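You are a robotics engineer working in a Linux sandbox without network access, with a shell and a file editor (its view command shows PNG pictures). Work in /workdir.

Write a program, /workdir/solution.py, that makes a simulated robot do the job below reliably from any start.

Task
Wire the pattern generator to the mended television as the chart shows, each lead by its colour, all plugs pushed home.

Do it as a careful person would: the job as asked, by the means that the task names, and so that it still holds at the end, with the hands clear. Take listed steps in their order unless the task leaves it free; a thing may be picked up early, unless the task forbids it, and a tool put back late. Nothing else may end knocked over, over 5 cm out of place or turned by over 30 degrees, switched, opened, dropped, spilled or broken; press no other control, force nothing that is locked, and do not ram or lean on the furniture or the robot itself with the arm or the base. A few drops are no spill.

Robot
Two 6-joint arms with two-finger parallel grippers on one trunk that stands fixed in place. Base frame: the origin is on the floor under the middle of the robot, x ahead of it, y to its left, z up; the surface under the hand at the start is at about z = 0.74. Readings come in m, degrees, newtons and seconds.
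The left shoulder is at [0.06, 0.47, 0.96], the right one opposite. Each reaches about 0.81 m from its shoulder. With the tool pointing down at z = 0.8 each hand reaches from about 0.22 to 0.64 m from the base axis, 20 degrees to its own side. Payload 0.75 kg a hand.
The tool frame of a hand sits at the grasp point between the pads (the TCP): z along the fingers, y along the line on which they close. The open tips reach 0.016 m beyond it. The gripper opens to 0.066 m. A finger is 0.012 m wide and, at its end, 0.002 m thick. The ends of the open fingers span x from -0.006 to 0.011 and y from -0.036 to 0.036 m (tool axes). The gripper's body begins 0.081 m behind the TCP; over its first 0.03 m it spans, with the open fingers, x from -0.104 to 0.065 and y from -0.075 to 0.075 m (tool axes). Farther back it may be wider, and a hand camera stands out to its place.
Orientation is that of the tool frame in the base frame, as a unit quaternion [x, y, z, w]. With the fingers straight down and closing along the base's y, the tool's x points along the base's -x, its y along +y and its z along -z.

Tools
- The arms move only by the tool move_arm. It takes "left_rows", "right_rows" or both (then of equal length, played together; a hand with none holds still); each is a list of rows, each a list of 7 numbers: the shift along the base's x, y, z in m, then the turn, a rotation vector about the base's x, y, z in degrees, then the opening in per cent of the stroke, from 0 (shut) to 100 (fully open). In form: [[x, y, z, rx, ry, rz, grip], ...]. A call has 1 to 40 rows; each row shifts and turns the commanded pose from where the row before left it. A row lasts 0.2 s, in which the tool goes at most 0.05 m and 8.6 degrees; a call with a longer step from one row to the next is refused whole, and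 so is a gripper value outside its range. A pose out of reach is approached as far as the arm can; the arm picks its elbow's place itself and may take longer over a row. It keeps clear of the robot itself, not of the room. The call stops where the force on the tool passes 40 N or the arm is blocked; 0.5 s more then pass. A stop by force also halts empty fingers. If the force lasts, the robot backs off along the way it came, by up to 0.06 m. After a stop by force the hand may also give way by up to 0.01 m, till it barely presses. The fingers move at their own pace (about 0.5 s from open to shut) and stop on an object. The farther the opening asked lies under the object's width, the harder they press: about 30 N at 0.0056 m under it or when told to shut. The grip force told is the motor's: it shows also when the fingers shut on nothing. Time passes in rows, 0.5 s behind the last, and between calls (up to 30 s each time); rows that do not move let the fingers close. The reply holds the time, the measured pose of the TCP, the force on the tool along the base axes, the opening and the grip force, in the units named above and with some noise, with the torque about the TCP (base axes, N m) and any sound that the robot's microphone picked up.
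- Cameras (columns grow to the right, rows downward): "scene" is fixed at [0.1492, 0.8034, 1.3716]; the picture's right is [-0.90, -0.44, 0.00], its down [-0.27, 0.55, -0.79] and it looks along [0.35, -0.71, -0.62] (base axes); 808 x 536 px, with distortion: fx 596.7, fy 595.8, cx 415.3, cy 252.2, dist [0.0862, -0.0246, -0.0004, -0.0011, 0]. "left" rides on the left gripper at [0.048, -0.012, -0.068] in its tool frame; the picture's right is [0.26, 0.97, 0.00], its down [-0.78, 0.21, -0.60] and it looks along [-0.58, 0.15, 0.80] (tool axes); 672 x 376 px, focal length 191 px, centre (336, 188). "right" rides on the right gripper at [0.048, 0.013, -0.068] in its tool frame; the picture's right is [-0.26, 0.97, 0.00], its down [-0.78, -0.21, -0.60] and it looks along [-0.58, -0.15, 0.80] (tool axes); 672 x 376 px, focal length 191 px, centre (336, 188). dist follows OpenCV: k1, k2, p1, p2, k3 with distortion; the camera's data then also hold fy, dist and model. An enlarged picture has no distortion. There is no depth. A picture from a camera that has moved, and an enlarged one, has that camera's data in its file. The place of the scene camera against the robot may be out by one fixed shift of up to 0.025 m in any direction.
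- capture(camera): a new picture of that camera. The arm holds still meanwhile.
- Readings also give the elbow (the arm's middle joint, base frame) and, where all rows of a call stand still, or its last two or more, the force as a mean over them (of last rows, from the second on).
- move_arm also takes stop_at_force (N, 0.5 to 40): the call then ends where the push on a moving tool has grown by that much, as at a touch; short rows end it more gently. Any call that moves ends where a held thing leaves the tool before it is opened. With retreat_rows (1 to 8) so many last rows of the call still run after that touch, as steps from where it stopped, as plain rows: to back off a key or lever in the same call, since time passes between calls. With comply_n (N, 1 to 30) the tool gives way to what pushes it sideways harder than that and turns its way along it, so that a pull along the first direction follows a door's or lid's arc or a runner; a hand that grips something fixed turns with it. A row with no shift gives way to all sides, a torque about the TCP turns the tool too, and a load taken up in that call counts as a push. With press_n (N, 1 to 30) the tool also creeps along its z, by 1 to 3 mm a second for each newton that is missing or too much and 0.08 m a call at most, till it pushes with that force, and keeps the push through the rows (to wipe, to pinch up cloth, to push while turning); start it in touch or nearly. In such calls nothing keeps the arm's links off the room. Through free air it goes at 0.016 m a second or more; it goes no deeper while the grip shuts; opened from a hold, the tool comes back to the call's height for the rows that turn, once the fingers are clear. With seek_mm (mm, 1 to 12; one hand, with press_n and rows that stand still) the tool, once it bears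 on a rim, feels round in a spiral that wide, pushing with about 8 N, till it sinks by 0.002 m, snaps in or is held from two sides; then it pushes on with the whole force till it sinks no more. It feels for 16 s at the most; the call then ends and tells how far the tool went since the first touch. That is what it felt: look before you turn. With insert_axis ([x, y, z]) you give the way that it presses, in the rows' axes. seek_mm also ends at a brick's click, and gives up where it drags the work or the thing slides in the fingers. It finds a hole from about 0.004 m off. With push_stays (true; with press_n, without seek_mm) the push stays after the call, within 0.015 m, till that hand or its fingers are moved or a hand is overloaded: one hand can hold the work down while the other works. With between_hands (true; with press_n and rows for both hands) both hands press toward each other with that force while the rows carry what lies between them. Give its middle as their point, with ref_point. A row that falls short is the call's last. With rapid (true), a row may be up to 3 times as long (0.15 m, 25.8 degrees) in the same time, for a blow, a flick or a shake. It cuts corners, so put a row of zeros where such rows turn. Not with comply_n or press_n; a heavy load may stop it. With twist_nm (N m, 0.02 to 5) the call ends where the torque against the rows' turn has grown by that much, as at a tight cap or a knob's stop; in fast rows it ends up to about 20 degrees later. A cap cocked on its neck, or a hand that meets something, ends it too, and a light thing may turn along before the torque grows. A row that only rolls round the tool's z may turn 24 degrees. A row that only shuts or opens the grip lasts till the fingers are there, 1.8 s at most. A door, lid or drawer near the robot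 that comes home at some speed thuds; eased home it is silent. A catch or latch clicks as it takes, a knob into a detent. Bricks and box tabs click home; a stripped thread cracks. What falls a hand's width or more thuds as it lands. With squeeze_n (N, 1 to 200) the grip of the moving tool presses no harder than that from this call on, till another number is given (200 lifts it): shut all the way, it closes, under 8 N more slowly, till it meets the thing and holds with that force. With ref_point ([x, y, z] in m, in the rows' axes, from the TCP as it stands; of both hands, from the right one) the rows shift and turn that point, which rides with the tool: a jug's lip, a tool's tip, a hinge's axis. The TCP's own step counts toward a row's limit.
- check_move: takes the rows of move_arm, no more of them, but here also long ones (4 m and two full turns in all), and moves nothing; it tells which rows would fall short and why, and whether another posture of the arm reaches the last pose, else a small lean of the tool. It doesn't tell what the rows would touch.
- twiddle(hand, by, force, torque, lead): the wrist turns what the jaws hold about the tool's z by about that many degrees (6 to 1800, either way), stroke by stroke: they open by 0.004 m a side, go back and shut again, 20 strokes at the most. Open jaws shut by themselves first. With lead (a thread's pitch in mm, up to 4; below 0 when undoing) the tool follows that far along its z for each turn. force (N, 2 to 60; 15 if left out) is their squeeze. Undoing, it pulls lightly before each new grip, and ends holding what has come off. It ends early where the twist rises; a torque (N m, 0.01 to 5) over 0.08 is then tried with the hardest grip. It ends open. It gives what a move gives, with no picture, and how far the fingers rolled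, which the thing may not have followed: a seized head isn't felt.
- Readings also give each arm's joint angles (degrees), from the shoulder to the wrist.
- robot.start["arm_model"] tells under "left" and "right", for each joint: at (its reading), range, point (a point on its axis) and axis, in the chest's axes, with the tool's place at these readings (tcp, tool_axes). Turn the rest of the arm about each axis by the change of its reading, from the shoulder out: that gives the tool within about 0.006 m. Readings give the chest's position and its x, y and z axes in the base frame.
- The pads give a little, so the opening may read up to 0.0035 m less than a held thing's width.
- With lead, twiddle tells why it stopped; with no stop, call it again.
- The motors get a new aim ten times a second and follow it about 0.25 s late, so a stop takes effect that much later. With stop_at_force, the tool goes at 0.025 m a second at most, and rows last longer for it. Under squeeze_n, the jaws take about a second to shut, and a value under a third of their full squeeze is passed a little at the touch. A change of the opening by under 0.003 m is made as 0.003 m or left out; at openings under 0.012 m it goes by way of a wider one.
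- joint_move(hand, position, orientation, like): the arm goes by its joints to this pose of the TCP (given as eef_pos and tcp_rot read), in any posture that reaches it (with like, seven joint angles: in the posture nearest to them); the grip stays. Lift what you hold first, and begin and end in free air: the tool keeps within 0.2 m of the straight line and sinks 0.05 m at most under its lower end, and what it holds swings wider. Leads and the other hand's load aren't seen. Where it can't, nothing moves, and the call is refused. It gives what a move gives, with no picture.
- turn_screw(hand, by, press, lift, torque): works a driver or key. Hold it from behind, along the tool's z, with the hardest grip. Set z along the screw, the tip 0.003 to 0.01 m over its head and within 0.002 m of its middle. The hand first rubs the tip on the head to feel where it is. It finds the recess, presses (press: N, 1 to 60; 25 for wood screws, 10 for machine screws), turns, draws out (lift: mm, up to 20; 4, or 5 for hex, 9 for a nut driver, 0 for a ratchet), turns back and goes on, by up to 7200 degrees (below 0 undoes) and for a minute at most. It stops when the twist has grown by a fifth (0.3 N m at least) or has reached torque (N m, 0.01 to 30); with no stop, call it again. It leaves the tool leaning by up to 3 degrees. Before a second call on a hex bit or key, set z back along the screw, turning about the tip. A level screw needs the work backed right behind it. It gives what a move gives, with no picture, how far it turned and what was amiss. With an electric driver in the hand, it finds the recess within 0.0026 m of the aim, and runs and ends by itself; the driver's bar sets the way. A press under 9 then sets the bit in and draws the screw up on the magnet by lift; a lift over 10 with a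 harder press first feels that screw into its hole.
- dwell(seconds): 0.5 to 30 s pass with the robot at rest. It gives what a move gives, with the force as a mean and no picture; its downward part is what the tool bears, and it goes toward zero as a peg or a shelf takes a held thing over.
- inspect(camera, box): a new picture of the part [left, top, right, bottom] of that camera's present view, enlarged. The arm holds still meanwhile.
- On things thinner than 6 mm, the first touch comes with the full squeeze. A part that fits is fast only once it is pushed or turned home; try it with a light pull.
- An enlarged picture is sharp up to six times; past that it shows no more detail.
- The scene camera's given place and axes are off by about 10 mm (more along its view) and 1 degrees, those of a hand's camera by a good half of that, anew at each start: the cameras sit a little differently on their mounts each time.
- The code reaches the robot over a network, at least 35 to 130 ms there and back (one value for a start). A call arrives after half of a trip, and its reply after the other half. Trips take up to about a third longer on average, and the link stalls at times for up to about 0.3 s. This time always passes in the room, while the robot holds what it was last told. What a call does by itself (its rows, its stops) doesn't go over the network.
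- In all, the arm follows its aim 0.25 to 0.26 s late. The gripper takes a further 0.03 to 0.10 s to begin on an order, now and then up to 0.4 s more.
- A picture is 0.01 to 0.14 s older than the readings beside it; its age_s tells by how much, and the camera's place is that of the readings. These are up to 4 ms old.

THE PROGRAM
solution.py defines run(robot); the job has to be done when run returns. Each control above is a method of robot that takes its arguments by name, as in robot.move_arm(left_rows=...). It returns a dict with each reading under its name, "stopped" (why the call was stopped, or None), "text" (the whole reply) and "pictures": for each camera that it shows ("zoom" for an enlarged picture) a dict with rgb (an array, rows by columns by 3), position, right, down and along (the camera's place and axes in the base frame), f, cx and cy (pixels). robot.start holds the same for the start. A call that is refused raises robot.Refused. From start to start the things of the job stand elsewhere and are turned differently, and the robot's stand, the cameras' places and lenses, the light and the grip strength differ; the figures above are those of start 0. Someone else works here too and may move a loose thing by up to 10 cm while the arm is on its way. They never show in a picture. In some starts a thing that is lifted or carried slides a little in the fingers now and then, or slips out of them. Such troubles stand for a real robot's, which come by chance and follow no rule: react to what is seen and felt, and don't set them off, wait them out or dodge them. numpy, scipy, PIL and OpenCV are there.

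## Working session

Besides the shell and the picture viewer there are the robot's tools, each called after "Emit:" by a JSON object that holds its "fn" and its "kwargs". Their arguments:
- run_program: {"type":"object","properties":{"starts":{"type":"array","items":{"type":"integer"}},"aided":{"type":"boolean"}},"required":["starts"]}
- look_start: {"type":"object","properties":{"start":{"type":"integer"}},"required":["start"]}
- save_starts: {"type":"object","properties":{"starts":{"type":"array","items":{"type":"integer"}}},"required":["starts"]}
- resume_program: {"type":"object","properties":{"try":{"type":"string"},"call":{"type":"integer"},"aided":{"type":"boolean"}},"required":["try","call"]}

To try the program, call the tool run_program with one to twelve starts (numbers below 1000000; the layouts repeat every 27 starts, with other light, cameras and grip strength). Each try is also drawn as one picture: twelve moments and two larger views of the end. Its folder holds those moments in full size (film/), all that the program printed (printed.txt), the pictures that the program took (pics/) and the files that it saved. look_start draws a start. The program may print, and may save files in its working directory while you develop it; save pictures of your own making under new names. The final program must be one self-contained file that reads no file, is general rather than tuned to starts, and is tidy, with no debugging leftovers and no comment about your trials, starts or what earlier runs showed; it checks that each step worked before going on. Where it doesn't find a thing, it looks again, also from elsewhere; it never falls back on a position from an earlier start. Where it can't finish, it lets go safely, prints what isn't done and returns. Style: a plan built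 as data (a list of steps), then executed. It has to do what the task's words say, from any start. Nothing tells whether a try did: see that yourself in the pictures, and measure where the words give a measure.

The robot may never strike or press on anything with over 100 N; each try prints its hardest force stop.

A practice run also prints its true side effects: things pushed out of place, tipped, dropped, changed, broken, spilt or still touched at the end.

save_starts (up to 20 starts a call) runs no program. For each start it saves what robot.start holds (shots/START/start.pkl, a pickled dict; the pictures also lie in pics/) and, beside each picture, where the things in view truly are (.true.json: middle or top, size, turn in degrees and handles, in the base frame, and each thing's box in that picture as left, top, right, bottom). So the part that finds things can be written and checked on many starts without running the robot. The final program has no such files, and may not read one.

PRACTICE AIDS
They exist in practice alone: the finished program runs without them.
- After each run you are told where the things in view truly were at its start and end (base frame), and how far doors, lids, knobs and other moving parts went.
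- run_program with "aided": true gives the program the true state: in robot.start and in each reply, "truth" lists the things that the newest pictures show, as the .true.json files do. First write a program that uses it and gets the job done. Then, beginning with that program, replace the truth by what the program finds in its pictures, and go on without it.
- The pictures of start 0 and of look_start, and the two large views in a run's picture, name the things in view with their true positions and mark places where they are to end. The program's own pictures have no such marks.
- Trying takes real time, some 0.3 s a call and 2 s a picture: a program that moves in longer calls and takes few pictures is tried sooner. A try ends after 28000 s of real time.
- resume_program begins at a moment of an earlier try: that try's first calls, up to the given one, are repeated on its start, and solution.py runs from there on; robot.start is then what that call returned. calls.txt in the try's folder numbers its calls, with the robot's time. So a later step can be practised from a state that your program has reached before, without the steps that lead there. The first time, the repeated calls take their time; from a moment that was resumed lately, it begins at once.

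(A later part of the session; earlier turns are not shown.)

```bash
cd /workdir/dev; cat v_panel.py v_hand.py
```

```text
# ---------------------------------------------------------------- socket panels

PAINT = {"yellow": (200, 170, 30), "white": (205, 205, 205), "red": (180, 45, 40),
         "black": (35, 35, 38), "grey": (110, 110, 122)}
DISC, SOCKET_HEIGHT = 9.68, 55


class Panel:
    """The face of a device. Its axes: x into the face, y to the left, z up; sizes in mm."""

    def __init__(self, size, rim, ground, ink, sockets, patches, words, bulk):
        self.width, self.top = size
        self.sockets, self.patches, self.bulk = sockets, patches, bulk
        half, (depth, low, high) = self.width / 2, rim
        parts = [self._line((half, low), (half, high), 14, depth),
                 self._line((-half, low), (-half, high), 14, depth),
                 self._line((half, low), (-half, low), 20, depth),
                 self._line((half, high), (-half, high), 30, depth)]
        for y, _ in sockets.values():
            angle = np.linspace(0, 2 * np.pi, 28, endpoint=False)
            spoke = np.stack([0 * angle, np.cos(angle), np.sin(angle)], 1)
            parts.append((([0, y, SOCKET_HEIGHT] + DISC * spoke) / 1000, np.cross(spoke, [1, 0, 0])))
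        for y0, y1, z0, z1, _ in patches:
            count = int((y0 - y1) / 3)
            parts += [self._line((y0, z0), (y1, z0), count), self._line((y0, z1), (y1, z1), count),
                      self._line((y0, z0), (y0, z1), 5), self._line((y1, z0), (y1, z1), 5)]
        self.outline = joined(parts)
        self.template = self._draw(ground, ink, words)

    @staticmethod
    def _line(a, b, count, depth=0):
        return segment(np.r_[depth, a] / 1000, np.r_[depth, b] / 1000, count)

    def _draw(self, ground, ink, words):
        """The face as seen from the front, one pixel to the millimetre."""
        def at(y, z):
            return round(4 * (self.width / 2 - y)), round(4 * (self.top - z))

        face = np.full((4 * self.top, 4 * self.width, 3), ground, np.uint8)
        for y0, y1, z0, z1, paint in self.patches:
            cv2.rectangle(face, at(y0, z0), at(y1, z1), paint, -1)
        for y0, y1, z0, z1 in words:
            cv2.rectangle(face, at(y0, z0), at(y1, z1), (ground + ink) // 2 * np.ones(3), -1)
        for y, colour in self.sockets.values():
            cv2.circle(face, at(y, SOCKET_HEIGHT), round(4 * DISC), PAINT[colour], -1)
            cv2.circle(face, at(y, SOCKET_HEIGHT), 10, (25, 25, 25), -1)
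        return cv2.resize(face, (self.width, self.top), interpolation=cv2.INTER_AREA)

    def socket(self, name):
        """Frame of a socket's mouth in the panel's axes."""
        return frame(origin=np.array([0, self.sockets[name][0], SOCKET_HEIGHT]) / 1000)

    @staticmethod
    def _detail(image):
        image = image.astype(np.float32)
        tone = np.sqrt(cv2.GaussianBlur(image, (0, 0), 0.8) + 4)
        tone = cv2.transform(tone, np.eye(3) - 0.2)
        return tone - cv2.GaussianBlur(tone, (0, 0), 7)

    def search(self, view, guess, margin, scales, turns):
        """Likely poses of the face in the camera's axes, by matching its look, best first."""
        small = cv2.resize(self.template, None, fx=0.5, fy=0.5, interpolation=cv2.INTER_AREA)
        template = self._detail(small)[1:-1, 1:-1]
        whole = (template ** 2).sum()
        shape = (self.top // 2 + margin[1], self.width // 2 + margin[0])
        grid = np.array([[0, 0, 0], [-2, 0, self.width / 2 + margin[0] - 1],
                         [0, -2, self.top + margin[1] - 1], [0, 0, 1000]]) / 1000
        middle = frame(origin=(0, 0, SOCKET_HEIGHT / 1000))
        blur = max(0.3, 0.0007 * view.f / np.linalg.norm(guess[:3, 3]))
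        smooth = cv2.GaussianBlur(view.image, (0, 0), blur)
        matches = []
        for angles in turns:
            for scale in scales:
                pose = guess @ middle @ frame(rot("xyz", angles))
                pose[:3, 3] *= scale
                pose = pose @ inv(middle)
                image, seen = view.flat((pose @ grid)[:3], shape, smooth)
                detail = self._detail(image) * cv2.erode(seen, np.ones((3, 3)))[..., None]
                fit = cv2.matchTemplate(detail, template, cv2.TM_CCORR)
                power = cv2.boxFilter(np.einsum("ijk,ijk->ij", detail, detail), -1, template.shape[1::-1],
                                      anchor=(0, 0), normalize=False)[:fit.shape[0], :fit.shape[1]]
                _, score, _, (col, row) = cv2.minMaxLoc(fit / np.sqrt((power + 0.05 * whole) * whole))
                shift = np.array([0, margin[0] - 2 * (col - 1), margin[1] - 2 * (row - 1)]) / 1000
                matches.append((score, pose @ frame(origin=shift)))
        return sorted(matches, key=lambda m: -m[0])

    def refine(self, view, guess, slack=0.05):
        """Pose of the face fitted to its edges, and the share of them that were met."""
        middle = frame(origin=(0, 0, SOCKET_HEIGHT / 1000))

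        def pose(x):
            return nudge(guess @ middle, x) @ inv(middle)

        def outline(x):
            T = pose(x)
            return apply(T, self.outline[0]), self.outline[1] @ T[:3, :3].T

        per_mm = 0.001 * view.f / np.linalg.norm((guess @ middle)[:3, 3])
        reaches = np.maximum(np.array([3, 2.5, 2, 1.5, 1, 0.6, 0.5]) * per_mm, 2)
        spread = np.array([0.01, 0.01, 0.01, slack, slack, slack])
        x, met = fit_outline([view], outline, np.zeros(6), lambda x: x / spread, reaches, view.visible)
        return pose(x), np.nansum(met) / max(np.isfinite(met).sum(), 0.6 * met.size)


BARS = ((190, 175, 40), (40, 170, 175), (50, 150, 55), (165, 60, 165), (170, 50, 50), (50, 55, 170))
PANELS = {
    "generator": Panel(
        size=(220, 95), rim=(0.0, 0.0, 95.1), ground=175, ink=35,
        sockets={"VIDEO": (75, "yellow"), "LEFT": (40, "white"), "RIGHT": (5, "red"),
                 "RF OUT": (-40, "black"), "SYNC": (-80, "grey")},
        patches=[(89.4 - 7.56 * k, 81.84 - 7.56 * k, 9.55, 26.55, paint)
                 for k, paint in enumerate(BARS)],
        words=[(89, 60, 70, 77), (51, 27, 70, 77), (19, -10, 70, 77), (-26, -55, 70, 76),
               (-67, -93, 70, 77), (28, -95, 14, 22)],
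        bulk=[((0, -110, 0), (152, 110, 96))]),
    "television": Panel(
        size=(218, 89), rim=(0.4, 1.3, 88.8), ground=45, ink=205,
        sockets={"AERIAL": (85, "black"), "VIDEO": (40, "yellow"), "LEFT": (5, "white"),
                 "RIGHT": (-30, "red"), "PHONES": (-80, "grey")},
        patches=[(0.15, -96.8, 6.2, 32.85, (175, 175, 175))],
        words=[(100, 71, 69, 75), (55, 26, 69, 76), (17, -7, 69, 76), (-15, -44, 69, 76),
               (-64, -95, 69, 75), (92, 45, 16, 24)],
        bulk=[((0, -109, 0), (90, 109, 88)), ((35, -90, 0), (272, 90, 185)),
              ((90, -132, 0), (272, 132, 244))]),
}
# ---------------------------------------------------------------- the hand's own shape

STROKE = 0.066
TIP_Z, TIP_HALF, TIP_THICK = 0.016, 0.00492, 0.00195
FRONT_SLOPE, REAR_SLOPE, OUTER_SLOPE, INNER_SLOPE = 0.203, 0.36, 0.436, 0.10


def nominal_mount(side):
    """The hand camera's frame in the fingers' axes as the data sheet has it."""
    s = 1 if side == "left" else -1
    along = unit(np.array([-0.5767, 0.1533 * s, 0.8024]))
    right = np.array([0.2567 * s, 0.9665, 0])
    right = unit(right - along * (right @ along))
    return frame(np.stack([right, np.cross(along, right), along], 1), (0.0475, -0.0125 * s, -0.0675))


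def finger_outline(width):
    """Outline of the open fingers as the hand camera sees it, in the fingers' axes."""
    parts = []
    for s in (-1, 1):
        tip = np.array([0, s * width / 2, TIP_Z])
        rear, front = tip - [TIP_HALF, 0, 0], tip + [TIP_HALF, s * TIP_THICK, 0]
        parts += [segment(tip + [0.9 * TIP_HALF, 0, 0], tip - [0.9 * TIP_HALF, 0, 0], 16),
                  segment(rear, rear + 0.05 * np.array([-REAR_SLOPE, s * INNER_SLOPE, -1]), 30),
                  segment(front, front + 0.035 * np.array([FRONT_SLOPE, s * OUTER_SLOPE, -1]), 30)]
    return joined(parts)


def fit_mount(side, views, width):
    """Where the camera truly sits against its fingers, and the share of edges met."""
    nominal = nominal_mount(side)
    points, tangents = finger_outline(width)

    def mount(x):
        return frame(origin=x[:3]) @ nominal @ frame(turn(x[3:]))

    def outline(x):
        T = inv(mount(x))
        return apply(T, points), tangents @ T[:3, :3].T

    steps = np.arange(-0.024, 0.0241, 0.0012)
    shifts = np.stack(np.meshgrid(steps, steps, steps), -1).reshape(-1, 3)
    P, t = outline(np.zeros(6))
    moved = P[::4] - (shifts @ nominal[:3, :3])[:, None]
    score = views[0].edge_strength(*outline_in(views[0], moved, t[::4]), blur=1.5).mean(1)
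    spread = np.array([0.007, 0.007, 0.007, 0.005, 0.005, 0.005])
    fits = []
    for k in np.argsort(-score)[:4]:
        x, _ = fit_outline(views[:1], outline, np.r_[shifts[k], 0, 0, 0], lambda x: x / spread, (4, 3, 2))
        x, met = fit_outline(views, outline, x, lambda x: x / spread, (4, 3, 2, 2))
        fits.append((mount(x), share(met)))
    return max(fits, key=lambda f: f[1])


def past_fingers(mount, width, margin=0.0008):
    """A test for points in the camera's axes: true where no finger stands before them."""
    solids = []
    for s in (-1, 1):
        for low, high, front, rear, outer in (
                (-0.036, TIP_Z, (TIP_HALF, FRONT_SLOPE), (TIP_HALF, REAR_SLOPE), (TIP_THICK, OUTER_SLOPE)),
                (-0.09, -0.034, (0.0205, 0), (0.028, 0), (0.0245, 0))):
            normals = np.array([[0, 0, 1], [0, 0, -1], [1, 0, front[1]], [-1, 0, rear[1]],
                                [0, s, outer[1]], [0, -s, -INNER_SLOPE]])
            limits = np.array([high, -low, front[0] + front[1] * TIP_Z, rear[0] + rear[1] * TIP_Z,
                               width / 2 + outer[0] + outer[1] * TIP_Z,
                               -width / 2 - INNER_SLOPE * TIP_Z]) + margin
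            solids.append((normals @ mount[:3, :3], limits - normals @ mount[:3, 3]))

    def visible(points):
        clear = points[..., 2] > 0.01
        for normals, room in solids:
            rate = (points @ normals.T).astype(np.float32)
            reach = room.astype(np.float32) / np.where(np.abs(rate) < 1e-9, 1e-9, rate)
            enter = np.where(rate < 0, reach, 0).max(-1)
            leave = np.where(rate >= 0, reach, 1).min(-1)
            clear &= enter >= np.minimum(leave, 1)
        return clear

    return visible
```

```bash
cd /workdir/dev; cat v_arm.py
```

```text
# ---------------------------------------------------------------- arms

JOINTS = [0, 1, 3, 4, 5, 6]
FINGERS = frame(origin=(0.0025, 0, 0.0005))
PLAY = np.radians([0.13, 0.62, 0.36, 0.13, 0.18, 0.1])
ROW_SHIFT, ROW_TURN = 0.03, np.radians(6.5)


class Trouble(Exception):
    """A step did not work out."""


class Arm:
    """Kinematics of one arm. Angles are in radians; poses are those of the fingers."""

    def __init__(self, model, chest):
        self.at = np.radians(model["at"])[JOINTS]
        self.points = apply(chest, np.array(model["point"])[JOINTS])
        self.axes = unit(np.array(model["axis"], float)[JOINTS] @ chest[:3, :3].T)
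        self.tip = chest @ frame(turn(rotvec(np.array(model["tool_axes"]).T)), model["tcp"]) @ FINGERS
        self.low, self.high = (np.radians(model["range"])[JOINTS] + [0.1, -0.1]).T
        self.low[2:5] = np.maximum(self.low[2:5], np.radians([22, -125, 16]))
        self.high[3] = np.radians(125)
        self.twist = np.zeros((6, 4, 4))
        self.twist[:, :3, :3] = np.cross(np.eye(3), self.axes[:, None])
        self.twist[:, :3, 3] = np.cross(self.points, self.axes)
        self.square = self.twist @ self.twist

    def links(self, q):
        angle = (q - self.at)[:, None, None]
        links = np.eye(4) + np.sin(angle) * self.twist + (1 - np.cos(angle)) * self.square
        for j in range(1, 6):
            links[j] = links[j - 1] @ links[j]
        return links

    def pose(self, q):
        return self.links(q)[5] @ self.tip

    def spread(self, q):
        """The pose, a point on each joint's axis, and the Jacobian."""
        links = self.links(q)
        pose = links[5] @ self.tip
        axes = np.einsum("jab,jb->ja", links[:, :3, :3], self.axes)
        points = np.einsum("jab,jb->ja", links[:, :3, :3], self.points) + links[:, :3, 3]
        return pose, points, np.vstack([np.cross(axes, pose[:3, 3] - points).T, axes.T])

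    def nearest(self, pose, q, rounds=25):
        """Angles for the pose, found from q on, and whether they reach it."""
        weights = np.array([1, 1, 1, 0.2, 0.2, 0.2])
        for _ in range(rounds):
            now, _, J = self.spread(q)
            miss = gap(now, pose) * weights
            if miss @ miss < 1e-10:
                return q, True
            J = J * weights[:, None]
            step = np.linalg.solve(J.T @ J + 1e-5 * np.eye(6), J.T @ miss)
            q = q + step * min(1, 0.5 / np.abs(step).max())
        return q, False

    def solve(self, pose, near=None):
        """Angles for the pose in the everyday posture, well inside the ranges, or None."""
        if near is None:
            out = apply(pose, (0, 0, -0.2)) - self.points[1]
            swing = -np.arctan2(out[1], out[0])
            near = np.array([swing, 0.4, 1.4, 0, 1.0, 0])
            near[5] = rotvec(self.pose(near)[:3, :3].T @ pose[:3, :3])[2] * -1
        q, reached = self.nearest(pose, near)
        if q[4] < 0:
            q = q * [1, 1, 1, 1, -1, 1] + [0, 0, 0, np.pi, 0, np.pi]
        q = (q + np.pi) % (2 * np.pi) - np.pi
        return q if reached and np.all((q > self.low) & (q < self.high)) else None


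class Hand:
    """One arm with its gripper and camera. Its angles are the motors' plus learnt offsets."""

    def __init__(self, robot, side):
        self.robot, self.side = robot, side
        self.sign = 1 if side == "left" else -1
        start = robot.start
        chest = frame(np.array(start["chest axes"], float).T, start["chest position"])
        self.arm = Arm(start["arm_model"][side], chest)
        self.offsets, self.lag, self.play = np.zeros(6), np.zeros(6), PLAY
        self.mount = nominal_mount(side)
        self.opening = STROKE
        self.note(start)
        self.lens = View(start["pictures"][side])
        self.told_mount = inv(self.arm.pose(self.motors)) @ camera_of(start["pictures"][side])

    def note(self, reply):
        def read(name):
            return np.array(reply[f"{self.side}_{name}"], float)

        told = frame(Rotation.from_quat(read("tcp_rot")).as_matrix(), read("eef_pos")) @ FINGERS
        self.motors = self.arm.nearest(told, np.radians(read("joint angles"))[JOINTS], 3)[0]
        self.width, self.force = float(read("grip_width")), read("ft_force")

    @property
    def q(self):
        return self.motors + self.offsets

    @property
    def pose(self):
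        return self.arm.pose(self.q)

    def camera(self, view=None):
        """The camera's frame now, or when it took the view."""
        return self.arm.pose((view or self).motors + self.offsets) @ self.mount

    # -- pictures

    def look(self, points=None, margin=0.0):
        """The whole picture, or the part of it around these points, enlarged."""
        if points is None:
            picture = self.robot.capture(camera=self.side)["pictures"][self.side]
        else:
            near = apply(inv(self.camera()), points)
            near[:, 2] = np.maximum(near[:, 2], 0.02)
            pixels, rim = self.lens.project(near), margin * self.lens.f / near[:, 2:]
            size = self.lens.size
            low, high = np.clip((pixels - rim).min(0), 0, size), np.clip((pixels + rim).max(0), 0, size)
            half = size / 2 * np.clip(((high - low) / size).max(), 1 / 6, 1)
            middle = np.clip((low + high) / 2, half, size - half)
            box = [int(round(v)) for v in np.r_[middle - half, middle + half]]
            picture = self.robot.inspect(camera=self.side, box=box)["pictures"]["zoom"]
        view = View(picture)
        self.motors = self.arm.nearest(camera_of(picture) @ inv(self.told_mount), self.motors, 3)[0]
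        view.motors = self.motors
        view.visible = past_fingers(self.mount, self.width)
        return view

    # -- moves

    def send(self, rows, **options):
        rows = [[*map(float, row), 100 * self.opening / STROKE] for row in rows]
        reply = self.robot.move_arm(**{f"{self.side}_rows": rows}, **options)
        self.note(reply)
        return reply

    def grip(self, opening, **options):
        self.opening = float(np.clip(opening, 0, STROKE))
        self.send(np.zeros((2, 6)), **options)

    def command(self, aims, **options):
        """Lead the motors' aim, which lies self.lag off their angles, through these angles."""
        poses = [self.arm.pose(q - self.offsets) @ inv(FINGERS) for q in [self.q + self.lag, *aims]]
        rows = []
        for a, b in zip(poses, poses[1:]):
            step = gap(a, b)
            parts = int(max(np.linalg.norm(step[:3]) / 0.049, np.linalg.norm(step[3:]) / 0.148)) + 1
            rows += [np.r_[step[:3], np.degrees(step[3:])] / parts] * parts
        for first in range(0, len(rows), 40):
            if self.send(rows[first:first + 40], **options)["stopped"]:
                self.lag = np.zeros(6)
                return False
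        return True

    def follow(self, path, **options):
        """Run through these angles, leading each joint by its friction. True unless stopped."""
        aims, lag = [], self.lag
        for before, target in zip([self.q, *path], path):
            lag = np.clip(lag + 4 * (target - before), -self.play, self.play)
            aims.append(target + lag)
        if not self.command(aims, **options):
            return False
        self.lag = lag
        return True

    def creep(self, pose, point):
        """One small step toward the pose, sparing the joints that would have to turn back."""
        now, _, J = self.arm.spread(self.q)
        J[:3] += np.cross(J[3:].T, now[:3, :3] @ point).T
        weights = np.array([1, 1, 1, 0.05, 0.05, 0.05])
        miss = np.r_[apply(pose, point) - apply(now, point), gap(now, pose)[3:]] * weights
        J = J * weights[:, None]
        ridge = 1e-5 * np.eye(6)
        step = np.linalg.solve(J.T @ J + ridge, J.T @ miss)
        slack = self.play - np.sign(step) * self.lag
        J = J * (np.abs(step) > np.minimum(0.25 * slack, np.radians(0.15)))
        step = np.linalg.solve(J.T @ J + ridge, J.T @ miss)
        ahead = np.clip(np.abs(step) / np.radians(0.1), 0, 1) * 0.8 * (np.sign(step) * self.play - self.lag)
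        before, aim = self.q, self.q + self.lag + step + ahead
        if self.command([aim]):
            moved, lag = self.q - before, aim - self.q
            slid = np.abs(moved) > np.radians(0.08)
            way = np.sign(np.where(slid, moved, lag))
            at_edge = slid | (way * lag > self.play)
            self.play = np.clip(self.play + 0.3 * at_edge * (way * lag - self.play), 0.4 * PLAY, 1.8 * PLAY)
            self.lag = np.where(at_edge, way * self.play, lag)

    def line(self, pose, start=None, stride=ROW_SHIFT):
        """Angles along the straight way to the pose, or None where the arm can't keep to it."""
        q = self.q if start is None else start
        begin = self.arm.pose(q)
        way = gap(begin, pose)
        count = int(max(np.linalg.norm(way[:3]) / stride, np.linalg.norm(way[3:]) / ROW_TURN)) + 1
        path = []
        for part in np.arange(1, count + 1) / count:
            after, reached = self.arm.nearest(moved_by(begin, way * part), q)
            if not reached or np.abs(after - q).max() > 0.6:
                return None
            path.append(after)
            q = after
        return path

    def swing(self, start, end, stride=ROW_SHIFT):
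        """Angles along the even turn of all joints from start to end."""
        poses = [self.arm.pose(start + (end - start) * part) for part in np.linspace(0, 1, 5)]
        steps = np.array([gap(a, b) for a, b in zip(poses, poses[1:])])
        count = int(4 * max(np.linalg.norm(steps[:, :3], axis=1).max() / stride,
                            np.linalg.norm(steps[:, 3:], axis=1).max() / ROW_TURN)) + 1
        return [start + (end - start) * k / count for k in range(1, count + 1)]

    def slide(self, pose, stride=ROW_SHIFT, **options):
        path = self.line(pose, stride=stride)
        if path is None:
            raise Trouble("the arm can't keep to the straight way")
        return self.follow(path, **options)

    def settle(self, pose, within=0.0007, point=(0, 0, 0), rounds=10):
        """Creep until this point of the hand rests where the pose has it; gives the miss."""
        for left in range(rounds, -1, -1):
            miss = np.linalg.norm(apply(self.pose, point) - apply(pose, point))
            dev_log("settle", left, miss, gap(self.pose, pose), self.play)  #D
            if left == 0 or miss < within and np.linalg.norm(gap(self.pose, pose)[3:]) < 18 * within:
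                return miss
            self.creep(pose, np.array(point, float))


def camera_of(picture):
    axes = np.array([picture[name] for name in ("right", "down", "along")], float).T
    return frame(turn(rotvec(axes)), picture["position"])


def reaching(point, heading, tilt, roll=0):
    """Fingers at the point, tilted toward the heading, with the camera on that side."""
    return frame(rot("z", heading) @ rot("x", roll) @ rot("y", -tilt) @ np.diag([1, -1, -1]), point)


# ---------------------------------------------------------------- room to move

def hand_balls(width):
    """Balls (x, y, z, radius) that cover the hand but for its fingertips, in the fingers' axes."""
    balls = [(0.05, 0, -0.07, 0.022), (0.04, 0, -0.1, 0.024), (-0.055, 0, -0.11, 0.024),
             (0, 0, -0.13, 0.042), (0, 0, -0.17, 0.04), (0, 0, -0.205, 0.042)]
    for s in (-1, 1):
        balls += [(-0.088, s * 0.011, z, 0.02) for z in (-0.099, -0.118)]
        balls += [(x, s * y, -0.096, 0.016) for x in (-0.016, 0.016) for y in (0.015, 0.04, 0.061)]
        balls += [(-0.001, s * (width / 2 + 0.003), -0.004, 0.008),
                  (-0.002, s * (width / 2 + 0.007), -0.02, 0.012),
                  (-0.003, s * (width / 2 + 0.007), -0.04, 0.02),
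                  (-0.003, s * (width / 2 + 0.005), -0.065, 0.023)]
    return np.array(balls)


def arm_balls(hand, q, width, extra=()):
    """The balls of hand and forearm in the room."""
    pose, points, _ = hand.arm.spread(q)
    own = np.vstack([hand_balls(width), np.reshape(extra, (-1, 4))])
    forearm = points[4] + (points[3] - points[4]) * np.arange(1, 5)[:, None] / 2
    return np.vstack([np.c_[apply(pose, own[:, :3]), own[:, 3]], np.c_[forearm, [0.04] * 4]])


def room_left(balls, boxes):
    """Least distance between the balls and the boxes (pose, low corner, high corner)."""
    least = np.inf
    for pose, low, high in boxes:
        inside = (balls[:, :3] - pose[:3, 3]) @ pose[:3, :3]
        out = np.maximum(low - inside, inside - high)
        away = np.linalg.norm(np.maximum(out, 0), axis=1) + np.minimum(out.max(1), 0)
        least = min(least, (away - balls[:, 3]).min())
    return least
```

```bash
cd /workdir/dev; cat v_bench.py
```

```text
# ---------------------------------------------------------------- the bench

TABLE = 0.74
OUTSIDE = np.eye(4)
OFFSET_SPREAD = np.radians([1.0, 1.2, 1.2, 3, 3, 3])
ROBOT_BASE = (OUTSIDE, np.array([-0.5, -1, 0]), np.array([0.185, 1, 0.842]))
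TABLE_TOP = (OUTSIDE, np.array([0, -2, 0]), np.array([2, 2, TABLE]))


class Device:
    """The generator or the television: its panel, and where that stands once it is seen."""

    def __init__(self, name, side):
        self.name, self.side, self.panel = name, side, PANELS[name]
        self.pose = None
        self.moves = 0

    def boxes(self):
        if self.pose is None:
            return []
        return [(self.pose, np.array(low) / 1000, np.array(high) / 1000) for low, high in self.panel.bulk]

    def corners(self):
        half, top = self.panel.width / 2000, self.panel.top / 1000
        return np.array([(0, y, z) for y in (half, -half) for z in (0, top)])

    def marks(self):
        return np.vstack([self.corners()] + [self.panel.socket(n)[:3, 3] for n in self.panel.sockets])


def standing(x, y, heading):
    return frame(rot("z", heading), (x, y, TABLE))


def levelled(pose):
    """The panel stood upright on the table, with its sockets where the pose has them."""
    middle = apply(pose, (0, 0, SOCKET_HEIGHT / 1000))
    return standing(middle[0], middle[1], heading_of(pose))


class Bench:
    """The two hands and the two devices: getting about, and knowing where things stand."""

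    def __init__(self, robot):
        self.hands = {side: Hand(robot, side) for side in ("left", "right")}
        self.devices = {"generator": Device("generator", "left"),
                        "television": Device("television", "right")}
        self.sightings = []

    # -- getting about

    def other(self, hand):
        return self.hands["right" if hand.side == "left" else "left"]

    def boxes(self):
        return [ROBOT_BASE] + [box for device in self.devices.values() for box in device.boxes()]

    def room(self, hand, path, width, extra=()):
        """Least distance of the arm from everything but the table, along these angles."""
        balls = np.vstack([arm_balls(hand, q, width, extra) for q in path])
        other = self.other(hand)
        theirs = arm_balls(other, other.q, other.width)
        apart = np.linalg.norm(balls[:, None, :3] - theirs[:, :3], axis=-1) - balls[:, 3:] - theirs[:, 3]
        return min(room_left(balls, self.boxes()), apart.min() - 0.02)

    def route(self, hand, goal, extra=(), margin=0.015):
        """A clear path of angles to the pose, or None."""
        end = hand.arm.solve(goal)
        if end is None:
            return None
        width, begin = max(hand.width, hand.opening), hand.pose

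        def clear(path):
            balls = np.vstack([arm_balls(hand, q, width, extra) for q in path])
            return min(self.room(hand, path, width, extra), room_left(balls, [TABLE_TOP]) - 0.012)

        def raised(pose, height, pull):
            x, _, z = pose[:3, 3]
            return moved_by(pose, (pull * (0.37 - x), 0, max(0, TABLE + height - z)))

        need = min(margin, clear([hand.q]) - 0.002, clear([end]) - 0.002)
        stride = 0.02 if len(extra) else ROW_SHIFT
        best, most = None, min(need, 0.004) - 0.002
        for height, pull in [(0, 0)] + [(h, p) for h in (0.08, 0.12, 0.17, 0.26) for p in (0, 0.5, 1)]:
            out = hand.line(raised(begin, height, pull)) if height else [hand.q]
            back = hand.line(raised(goal, height, pull), end) if height else []
            if out is None or back is None:
                continue
            back = back[::-1] + [end]
            path = (out if height else []) + hand.swing(out[-1], back[0], stride) + back[1:]
            left = clear(path)
            if left >= need:
                return path
            if left > most:
                best, most = path, left
        return best

    def go(self, hand, goal, extra=(), margin=0.015):
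        path = self.route(hand, goal, extra, margin)
        if path is None:
            raise Trouble(f"no clear way for the {hand.side} hand")
        if not hand.follow(path):
            raise Trouble(f"the {hand.side} hand was stopped on its way")

    def can_stand(self, hand, pose, width, margin):
        q = hand.arm.solve(pose)
        return q is not None and self.room(hand, [q], width) >= margin

    def park(self, hand):
        goal = reaching((0.31, hand.sign * 0.5, TABLE + 0.2), hand.sign * 60, 10)
        if np.linalg.norm(hand.pose[:3, 3] - goal[:3, 3]) > 0.05:
            self.go(hand, goal)

    # -- the hand's camera

    def learn_mount(self, hand):
        """Find where the camera sits, from its view of the open fingers over the table."""
        hand.opening = STROKE
        best = None
        for x, y, heading in ((0.33, 0.36, 90), (0.36, 0.44, 70), (0.31, 0.26, 100)):
            self.go(hand, reaching((x, hand.sign * y, TABLE + 0.14), hand.sign * heading, 10))
            tips = apply(hand.pose, [(0, y, TIP_Z) for y in (-STROKE / 2, STROKE / 2)])
            fit = fit_mount(hand.side, [hand.look(), hand.look(tips, 0.026)], hand.width)
            best = fit if best is None or fit[1] > best[1] else best
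            if best[1] > 0.85:
                break
        dev_log("mount", hand.side, best)  #D
        if best[1] < 0.6:
            raise Trouble(f"the {hand.side} camera doesn't show its fingers clearly")
        hand.mount = best[0]

    # -- the devices

    def match(self, hand, device, view, guess, spread):
        """The panel's pose in the camera's axes and the quality of the fit, searched round a guess."""
        margin, scales, turns = {
            "far": ((190, 80), np.exp(np.arange(-0.3, 0.31, 0.075)),
                    [(a, 0, b) for a in (-4, 0, 4) for b in range(-32, 33, 8)]),
            "near": ((44, 36), np.exp(np.arange(-0.15, 0.16, 0.05)),
                     [(a, 0, b) for a in (-3, 0, 3) for b in (-6, 0, 6)]),
            "close": ((16, 16), np.exp([-0.035, 0, 0.035]), [(0, 0, 0)])}[spread]
        found = device.panel.search(view, guess, margin, scales, turns)
        slack = 0.01 if spread == "close" else 0.05
        fits = [device.panel.refine(view, pose, slack) for score, pose in found[:2] if score > 0.3]
        dev_log("match", device.name, spread, found[0][0], [f[1] for f in fits])  #D
        return max(fits, key=lambda fit: fit[1], default=(guess, 0.0))

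    def sight(self, hand, device, spread, guess=None):
        """Look at a panel. Gives the view and the panel's pose in its axes, or None."""
        guess = device.pose if guess is None else guess
        if spread == "far":
            view = hand.look()
            rough, quality = self.match(hand, device, view, inv(hand.camera()) @ guess, spread)
            if quality < 0.45:
                return None
            guess, spread = hand.camera() @ rough, "near"
        view = hand.look(apply(guess, device.corners()), 0.03 if spread == "near" else 0.01)
        seen, quality = self.match(hand, device, view, inv(hand.camera()) @ guess, spread)
        upright = (hand.camera() @ seen)[2, 2] > np.cos(np.radians(12))
        return (view, seen) if quality > 0.68 and upright else None

    def find(self, hand, device):
        """Search for a device from several places."""
        ahead = standing(0.5, 0.08 if device.side == "left" else -0.21, 0)
        guess = ahead if device.pose is None else device.pose
        for x, aside, height in ((0.34, 0, 0.22), (0.32, 0.09, 0.24), (0.32, -0.09, 0.24), (0.29, 0, 0.2)):
            y = hand.sign * max(0.0, hand.sign * (guess[1, 3] + aside))
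            post = reaching((x, y, TABLE + height), 0, 48)
            if not self.can_stand(hand, post, hand.width, 0.02):
                continue
            self.go(hand, post)
            sighted = self.sight(hand, device, "far", moved_by(guess, (0, aside, 0)))
            if sighted:
                device.pose = levelled(hand.camera() @ sighted[1])
                device.moves += 1
                return sighted
        raise Trouble(f"the {device.name} is not to be seen")

    def record(self, hand, device, sighted):
        view, seen = sighted
        marks = device.marks()
        marks = marks[view.inside(view.project(apply(seen, marks)))]
        self.sightings.append((hand, view.motors, (device, device.moves), marks, apply(seen, marks), seen))
        return self.adjust()

    def adjust(self):
        """Fit the joints' offsets and the devices' places to all sightings; gives the miss."""
        hands = list(self.hands.values())
        places = {key: levelled(hand.arm.pose(motors + hand.offsets) @ hand.mount @ seen)
                  for hand, motors, key, _, _, seen in self.sightings}

        def unpack(x):
            poses = {key: nudge(pose, np.r_[dx, dy, 0, 0, 0, spin])
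                     for (key, pose), (dx, dy, spin) in zip(places.items(), x[12:].reshape(-1, 3))}
            return dict(zip(hands, x[:12].reshape(2, 6))), poses

        def misses(x):
            offsets, poses = unpack(x)
            parts = []
            for hand, motors, key, marks, points, _ in self.sightings:
                camera = hand.arm.pose(motors + offsets[hand]) @ hand.mount
                expected = apply(inv(camera) @ poses[key], marks)
                parts.append((unit(expected) - unit(points)).ravel() / 0.004)
            return np.concatenate(parts)

        start = np.r_[hands[0].offsets, hands[1].offsets, np.zeros(3 * len(places))]
        fit = least_squares(lambda x: np.r_[misses(x), x[:12] / np.tile(OFFSET_SPREAD, 2)], start, loss="soft_l1",
                            x_scale=0.01, max_nfev=15)
        offsets, poses = unpack(fit.x)
        for hand in hands:
            hand.offsets = offsets[hand]
        for (device, moves), pose in poses.items():
            if moves == device.moves:
                device.pose = pose
        miss = 0.004 * np.sqrt(np.mean(misses(fit.x) ** 2))
        dev_log("adjust", np.degrees(fit.x[:12]), miss, {k[0].name: p for k, p in poses.items()})  #D
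        return miss

    def telling(self, hand, device, q):
        """What a view of the panel in this posture tells of the offsets and the two devices."""
        pose, _, J = hand.arm.spread(q)
        eye = (pose @ hand.mount)[:3, 3]
        column = 6 + 3 * list(self.devices).index(device.name)
        rows = []
        for mark in apply(device.pose, device.corners()):
            shift = np.zeros((3, 12))
            shift[:, :6] = J[:3] + np.cross(J[3:].T, mark - pose[:3, 3]).T
            shift[:, column:column + 3] = -np.c_[np.eye(3)[:, :2], np.cross([0, 0, 1], mark - device.pose[:3, 3])]
            ray = mark - eye
            rows.append((shift - np.outer(unit(ray), unit(ray) @ shift)) / np.linalg.norm(ray) / 0.004)
        rows = np.vstack(rows)
        return rows.T @ rows

    def viewpoints(self, hand):
        """Postures, far apart, in which the hand's camera has a whole panel in view."""
        chance, found = np.random.default_rng(1), []
        visible = past_fingers(hand.mount, hand.opening)
        known = [device for device in self.devices.values() if device.pose is not None]
        for k in range(2500):
            device = known[k % len(known)]
            x, y, z, heading, tilt, roll = chance.uniform([-0.24, -0.2, 0.07, -60, 15, -25],
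                                                          [-0.06, 0.2, 0.26, 100, 55, 25])
            post = device.pose @ reaching((x, y, z), hand.sign * heading, tilt, roll)
            marks = apply(inv(post @ hand.mount) @ device.pose, device.marks())
            facing = -apply(inv(device.pose) @ post, hand.mount[:3, 3])[0] / np.linalg.norm(marks, axis=1).mean()
            if facing < 0.42 or not (hand.lens.inside(hand.lens.project(marks), 14) & visible(marks)).all():
                continue
            q = hand.arm.solve(post)
            if q is not None and q[4] > 0.45 and self.room(hand, [q], hand.opening) > 0.025:
                found.append((device, post, self.telling(hand, device, q)))
        return found

    def learn_arm(self, hand, wanted=7):
        """Find how far the joints' readings are out, by viewing the panels in many postures."""
        known = np.diag(1 / np.r_[OFFSET_SPREAD, [0.1] * 6] ** 2)
        hand.opening = 0.04
        posts, count = self.viewpoints(hand), 0
        for _ in range(min(2 * wanted, len(posts))):
            gains = [np.linalg.slogdet(known + told)[1] for _, _, told in posts]
            device, post, told = posts.pop(int(np.argmax(gains)))
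            path = self.route(hand, post, margin=0.025)
            if path is None or not hand.follow(path):
                continue
            sighted = self.sight(hand, device, "near") or self.sight(hand, device, "far")
            if sighted:
                off = np.linalg.norm((hand.camera() @ sighted[1] - device.pose)[:2, 3])
                device.moves += off > (0.05 if count < 2 else 0.02)
                self.record(hand, device, sighted)
                known, count = known + told, count + 1
            if count == wanted:
                break
        if count < 3:
            raise Trouble(f"the {hand.side} camera got too few views of the panels")
```

```bash
cd /workdir/dev; cat v_plug.py e6.py rec.py replay.py util.py ld.py
```

```text
# ---------------------------------------------------------------- plugs

class Shape:
    """A plug, turned about its x axis, which points the way it goes in. The origin is its tip.

    Each part is given as (distance of its rear end from the tip, radius), in mm.
    """

    def __init__(self, pin, collar, body, chamfer, relief):
        self.parts = np.array([pin, collar, body, chamfer, *relief]) / 1000
        self.pin, self.radius, self.length = self.parts[0, 0], self.parts[2, 1], self.parts[-1, 0]
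        self.middle = (self.parts[1, 0] + self.parts[2, 0]) / 2
        (p, rp), (c, rc), (b, rb), (e, re), (a, ra), (z, rz) = self.parts
        sides = [((rp + 0.0005, rp), (p - 0.002, rp), 10), ((p + 0.0005, rc), (c - 0.001, rc), 4),
                 ((c + 0.0005, rb), (b - 0.0005, rb), 22), ((b + 0.0002, rb), (e, re), 4),
                 ((a + 0.001, ra), (z - 0.0005, rz), 8)]
        self.sides = joined([segment(*side) for side in sides])

    def outline(self, T):
        """Points and tangents of the outline that a camera sees, of the plug at T in its axes."""
        eye = inv(T)[:3, 3]
        away = np.linalg.norm(eye[1:])
        ahead, up = np.array([1.0, 0, 0]), unit(eye * [0, 1, 1])
        side = np.cross(up, ahead)
        (back, radius), slope = self.sides[0].T, -self.sides[1][:, 1] / self.sides[1][:, 0]
        lean = np.clip((radius + slope * (eye[0] + back)) / away, -0.9, 0.9)[:, None]
        parts = []
        for s in (-1, 1):
            spoke = up * lean + s * side * np.sqrt(1 - lean ** 2)
            parts.append((radius[:, None] * spoke - back[:, None] * ahead, unit(ahead + slope[:, None] * spoke)))
        (p, rp), (c, rc), (_, rb) = self.parts[:3]
        for back, radius, count in ((c, rb if eye[0] < -c else rc, 12), (p, rc, 8), (*self.parts[-1], 4)):
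            angle = np.linspace(-1.1, 1.1, count)[:, None]
            spoke = up * np.cos(angle) + side * np.sin(angle)
            parts.append((radius * spoke - back * ahead, np.cross(spoke, ahead)))
        angle, nose = np.linspace(-1, 1, 7)[:, None], unit(np.cross(side, eye))
        nose *= np.sign(nose[0])
        parts.append((rp * (nose * np.cos(angle) + side * np.sin(angle) - ahead),
                      side * np.cos(angle) - nose * np.sin(angle)))
        points, tangents = joined(parts)
        return apply(T, points), tangents @ T[:3, :3].T

    def placed(self, guess, change):
        """The guess shifted (three numbers) and turned about y and z at the body's middle."""
        centre = frame(origin=(-self.middle, 0, 0))
        return nudge(guess @ centre, np.r_[change[:3], 0, change[3:]]) @ inv(centre)

    def fit(self, view, guess, spread, tries):
        """The plug's pose in the camera's axes, and the share of its outline that is met.

        The outline is first laid over the picture at each of the tries, changes of the guess.
        """
        per_mm = 0.001 * view.f / np.linalg.norm(apply(guess, (-self.middle, 0, 0)))
        points, tangents = self.outline(guess)
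        own = apply(inv(guess), points), tangents @ guess[:3, :3]
        poses = np.array([self.placed(guess, change) for change in tries])
        points = np.einsum("kab,nb->kna", poses[:, :3, :3], own[0]) + poses[:, None, :3, 3]
        tangents = np.einsum("kab,nb->kna", poses[:, :3, :3], own[1])
        pixels, normals = outline_in(view, points, tangents)
        strength = view.edge_strength(pixels, normals, blur=round(max(1.0, 0.45 * per_mm), 1))
        score = (strength * view.sample(view.free(), pixels)).mean(1)
        reaches = np.maximum(np.array([1.2, 0.9, 0.6, 0.4, 0.3]) * per_mm, 2)
        fits = []
        for k in np.argsort(-score)[:3]:
            x, met = fit_outline([view], lambda x: self.outline(self.placed(guess, x)), tries[k],
                                 lambda x: x / spread, reaches, view.visible)
            fits.append((self.placed(guess, x), np.nansum(met) / max(np.isfinite(met).sum(), 0.5 * met.size)))
        return max(fits, key=lambda fit: fit[1])

    def balls(self, pose):
        """Balls that cover the plug at this pose."""
        backs = np.linspace(0.004, self.length - 0.004, 6)
        radii = np.where(backs < self.pin - 0.004, 0.004, self.radius)
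        return np.c_[apply(pose, np.outer(backs, [-1, 0, 0])), radii]


PHONO = Shape((14, 1.55), (20, 5.25), (44.3, 6.25), (48, 4.1), [(48, 3.7), (56, 2.9)])
COAX = Shape((10, 2.4), (16, 6.0), (40.3, 7.0), (44, 4.4), [(44, 3.7), (52, 2.9)])
SHAPES = {"yellow": PHONO, "white": PHONO, "red": PHONO, "black": COAX}


def grid_of(*axes):
    return np.stack(np.meshgrid(*axes, indexing="ij"), -1).reshape(-1, len(axes)).astype(float)


def ramp(value, low, high):
    return np.clip((value - low) / (high - low), 0, 1)


class TableMap:
    """A view laid flat on the table, a pixel to the millimetre, and sorted by the leads' colours."""

    def __init__(self, view, camera, middle, half, boxes):
        self.corner = np.array([middle[0] - half[0], middle[1] - half[1]])
        shape = (round(2000 * half[1]), round(2000 * half[0]))
        plane = np.array([[0.001, 0, self.corner[0]], [0, 0.001, self.corner[1]],
                          [0, 0, TABLE + 0.006], [0, 0, 1]])
        distance = np.linalg.norm(camera[:3, 3] - [middle[0], middle[1], TABLE])
        smooth = cv2.GaussianBlur(view.image, (0, 0), max(0.3, 0.0005 * view.f / distance))
        image, self.seen = view.flat((inv(camera) @ plane)[:3], shape, smooth)
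        self.seen *= self._unhidden(camera[:3, 3], boxes, shape)
        self.image = image  #D
        red, green, blue = cv2.split(np.log(image + 6))
        warm, leafy, light = red - blue, green - (red + blue) / 2, (red + green + blue) / 3
        usable = self.seen > 0
        cool = np.percentile(warm[usable], 30) if usable.any() else 0.0
        cloth = usable & (np.abs(warm - cool) < 0.11)
        warm, leafy = warm - cool, leafy - (np.median(leafy[cloth]) if cloth.any() else 0.0)
        plain = 1 - ramp(warm, 0.6, 0.9)
        ground_red, ground = self._ground(red, cloth), self._ground(light, cloth)
        headroom = np.clip((np.log(261) - ground_red) / 0.5, 0.3, 1)
        self.colours = {
            "yellow": ramp(warm, 0.5, 0.9) * ramp(leafy, 0.1, 0.25),
            "red": ramp(warm, 0.45, 0.8) * ramp(-leafy, 0.12, 0.28),
            "white": plain * ramp((red - ground_red) / headroom, 0.16, 0.36) * ramp(warm, 0.0, 0.12),
            "black": plain * ramp(ground - light, 0.25, 0.52) * ramp(warm, -0.12, 0.05)}

    def _unhidden(self, eye, boxes, shape):
        clear = np.ones(shape, np.uint8)
        for pose, low, high in boxes:
            corners = apply(pose, grid_of(*zip(low, high)))
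            corners[:, 2] = np.clip(corners[:, 2], TABLE, eye[2] - 0.02)
            shadow = eye + (corners - eye) * ((TABLE + 0.006 - eye[2]) / (corners[:, 2:] - eye[2]))
            cv2.fillConvexPoly(clear, cv2.convexHull(self.pixels(shadow).astype(np.int32)), 0)
        return clear

    @staticmethod
    def _ground(channel, cloth):
        """The bare table's level round each pixel."""
        small, weight = channel[::4, ::4], cloth[::4, ::4].astype(np.float32) + 1e-4
        kept = weight
        for _ in range(3):
            level = cv2.GaussianBlur(small * kept, (0, 0), 3.5) / cv2.GaussianBlur(kept, (0, 0), 3.5)
            kept = weight / (1 + ((small - level) / 0.1) ** 4) + 1e-6
        return cv2.resize(level, channel.shape[::-1])

    def pixels(self, points):
        return (points[..., :2] - self.corner) * 1000

    def plugs(self, colour):
        """Likely plugs of this colour, as (score, pose), best first."""
        paint, shape = self.colours[colour] * self.seen, SHAPES[colour]
        core = cv2.GaussianBlur(paint, (0, 0), 3)
        rows, cols = np.nonzero(((core > 0.62) & (cv2.blur(paint, (37, 37)) < 0.6))[::2, ::2])
        keep = np.argsort(-core[2 * rows, 2 * cols])[:1200]
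        spots = 2.0 * np.c_[cols[keep], rows[keep]]
        if not len(spots):
            return []
        sharp, wide = cv2.GaussianBlur(paint, (0, 0), 0.8), cv2.dilate(paint, np.ones((7, 7)))
        doubt = np.maximum(sharp, 0.3 * (1 - self.seen))
        headings = np.radians(np.arange(0, 360, 10))
        axes = np.array([[[np.cos(a), np.sin(a)], [-np.sin(a), np.cos(a)]] for a in headings])
        score = 0
        for image, weight, along, across in (
                (sharp, 0.8, (-11, -6, 0, 6, 11), (-4, 0, 4)), (doubt, -0.8, (-10, 0, 10), (-11, -9, 9, 11)),
                (doubt, -0.3, (-24, -20, 22, 27), (-7, 7)), (sharp, 0.1, (-22, -18), (0,)),
                (wide, 0.2, (-42, -37, -32), (0,)), (wide, -0.2, (38, 43), (0,)),
                (sharp, -0.1 * (colour != "white"), (15, 17), (-2, 2))):
            probes = spots[:, None, None] + grid_of(along, across) @ axes
            score = score + weight * View.sample(image, probes).mean(-1)
        found = []
        while score.max() > 0.45 and len(found) < 4:
            spot, way = np.unravel_index(score.argmax(), score.shape)
            centre = frame(rot("z", np.degrees(headings[way])),
                           np.r_[self.corner + spots[spot] / 1000, TABLE + shape.radius])
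            found.append((score.max(), centre @ frame(origin=(shape.middle, 0, 0))))
            score[np.linalg.norm(spots - spots[spot], axis=1) < 24] = 0
        return found
def run(robot):
    b=Bench(robot)
    for h in b.hands.values(): b.learn_mount(h); b.park(h)
    for d in b.devices.values():
        h=b.hands[d.side]; b.record(h,d,b.find(h,d)); b.park(h)
    for h in b.hands.values():
        b.learn_arm(h)
        h.opening=STROKE
        for x,y,z,hd,tl in((.27,.28,.19,0,22),(.37,.28,.19,0,25),(.27,.02,.19,0,22),(.36,.02,.19,0,25),(.35,.10,.17,90,25),(.35,.27,.17,90,25)):
            y=y if h.sign>0 else -y-.15
            P=reaching((x,y,TABLE+z),h.sign*hd,tl)
            if not b.can_stand(h,P,STROKE,.01): print('skip',h.side,x,y);continue
            b.go(h,P); 
            if hd: h.settle(P,.0005)
            v=h.look(); dev_log('survey',h.side,h.camera(),h.mount,h.width)
        b.park(h)
    for d in b.devices.values(): print(d.name,d.pose[:2,3].round(4),heading_of(d.pose).round(1))
    print([n[1][2].round(4) for n in DEV if n[0]=='note' and n[1][0]=='adjust'][-1],len(b.sightings))

import pickle as _pickle, traceback as _tb, time as _time
class _Rec:
    def __init__(s,r): s.r=r; s.start=r.start; s.Refused=r.Refused; s.n=0
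    def __getattr__(s,name):
        f=getattr(s.r,name)
        def g(**k):
            r=f(**k); s.n+=1
            q=dict(r); q['pictures']={c:{a:(cv2.imencode('.png',b,[cv2.IMWRITE_PNG_COMPRESSION,1])[1] if a=='rgb' else b) for a,b in p.items()} for c,p in (r.get('pictures') or {}).items()}
            DEV.append(('call',(s.n,name,k,q))); return r
        return g
_run=run
def run(robot):
    DEV.append(('start',robot.start))
    t=_time.process_time()
    try: _run(_Rec(robot))
    except Exception: print(_tb.format_exc()[-900:])
    finally:
        print('cpu',round(_time.process_time()-t))
        _pickle.dump(DEV,open('log.pkl','wb'))
from util import *
import glob
class End(BaseException): pass
class Fake:
    class Refused(Exception): pass
    def __init__(s,L,stop=10**9):
        s.start=[v for k,v in L if k=='start'][0]; s.calls=[v for k,v in L if k=='call']; s.i=0; s.stop=stop
    def __getattr__(s,name):
        def f(**k):
            if s.i>=min(len(s.calls),s.stop): raise End
            n,nm,kk,r=s.calls[s.i]
            if nm!=name: print('DIVERGED at',n,nm,name); raise End
            s.i+=1; return r
        return f
def replay(run,st,stop=10**9,src=None,hook=None):
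    d=glob.glob(f'/workdir/runs/{run:03d}_start{st}')[0]
    g={};exec(compile(open(src or d+'/solution.py').read(),'sol','exec'),g)
    keep={}
    for c in('Bench','Job'):
        if c in g:
            def wrap(cls,old):
                def init(s,*a,**k): keep['b']=s; old(s,*a,**k)
                cls.__init__=init
            wrap(g[c],g[c].__init__)
    if hook: hook(g)
    try: g['_run'](Fake(dlog(run,st),stop))
    except End: pass
    return g,keep['b']
def truth(st):
    T={}
    for f in glob.glob(f'/workdir/shots/{st%27}/pics/*.true.json'):
        J=json.load(open(f))
        for t in (J if isinstance(J,list) else J['things']):
            if not any(np.allclose(t['centre'],u['centre'],atol=.003) for u in T.get(t['name'],[])): T.setdefault(t['name'],[]).append(t)
    return T
import numpy as np,pickle,cv2,json
np.set_printoptions(precision=4,suppress=True,linewidth=200)
def start(s): return pickle.load(open(f'/workdir/shots/{s}/start.pkl','rb'))
def proj(c,P):
    d=np.asarray(P,float)-c['position']; z=d@c['along']
    x=(d@c['right'])/z;y=(d@c['down'])/z
    if 'dist' in c:
        k1,k2,p1,p2,k3=c['dist'];r=x*x+y*y;g=1+k1*r+k2*r*r
        x,y=x*g+2*p1*x*y+p2*(r+2*x*x),y*g+p1*(r+2*y*y)+2*p2*x*y
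    return np.stack([c['cx']+c['f']*x,c['cy']+c.get('fy',c['f'])*y],-1)
def save(fn,rgb): cv2.imwrite(fn,np.ascontiguousarray(rgb[...,::-1]))
def grid(ims,cols):
    h=max(i.shape[0] for i in ims);w=max(i.shape[1] for i in ims)
    W=np.zeros((h*((len(ims)+cols-1)//cols),w*cols,3),np.uint8)
    for k,i in enumerate(ims): W[(k//cols)*h:(k//cols)*h+i.shape[0],(k%cols)*w:(k%cols)*w+i.shape[1]]=i
    return W
def ray(c,uv):
    uv=np.asarray(uv,float)
    x=(uv[...,0]-c['cx'])/c['f'];y=(uv[...,1]-c['cy'])/c.get('fy',c['f'])
    if 'dist' in c:
        q=cv2.undistortPoints(np.stack([x,y],-1).reshape(-1,1,2),np.eye(3),np.array(c['dist'])).reshape(uv.shape);x=q[...,0];y=q[...,1]
    return x[...,None]*c['right']+y[...,None]*c['down']+c['along']
def onz(c,uv,z):
    d=ray(c,uv); return c['position']+d*((z-c['position'][2])/d[...,2])[...,None]
def log(run,st=None):
    import glob
    return pickle.load(open(glob.glob(f'/workdir/runs/{run:03d}_start{"*" if st is None else st}')[0]+'/log.pkl','rb'))
def pics(L,tag,name='inspect',cam=None):
    return [(k['camera'],list(r['pictures'].values())[0],r) for n,t,k,r in L if n==name and t==tag and (cam is None or k['camera']==cam)]
def gam(im,g=.6): return np.clip((im/255.)**g*255,0,255).astype(np.uint8)
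def dlog(run,st=None):
    L=log(run,st)
    for k,v in L:
        if k=='call':
            for p in v[3]['pictures'].values(): p['rgb']=cv2.imdecode(p['rgb'],1)
    return L
def notes(L,*tags): return [v for k,v in L if k=='note' and v[0] in tags]
from util import *
import os
def load(*names):
    g={}
    for n in ('head',)+names:
        exec(compile(open(f'/workdir/dev/{n}.py').read(),n+'.py','exec'),g)
    return g
```

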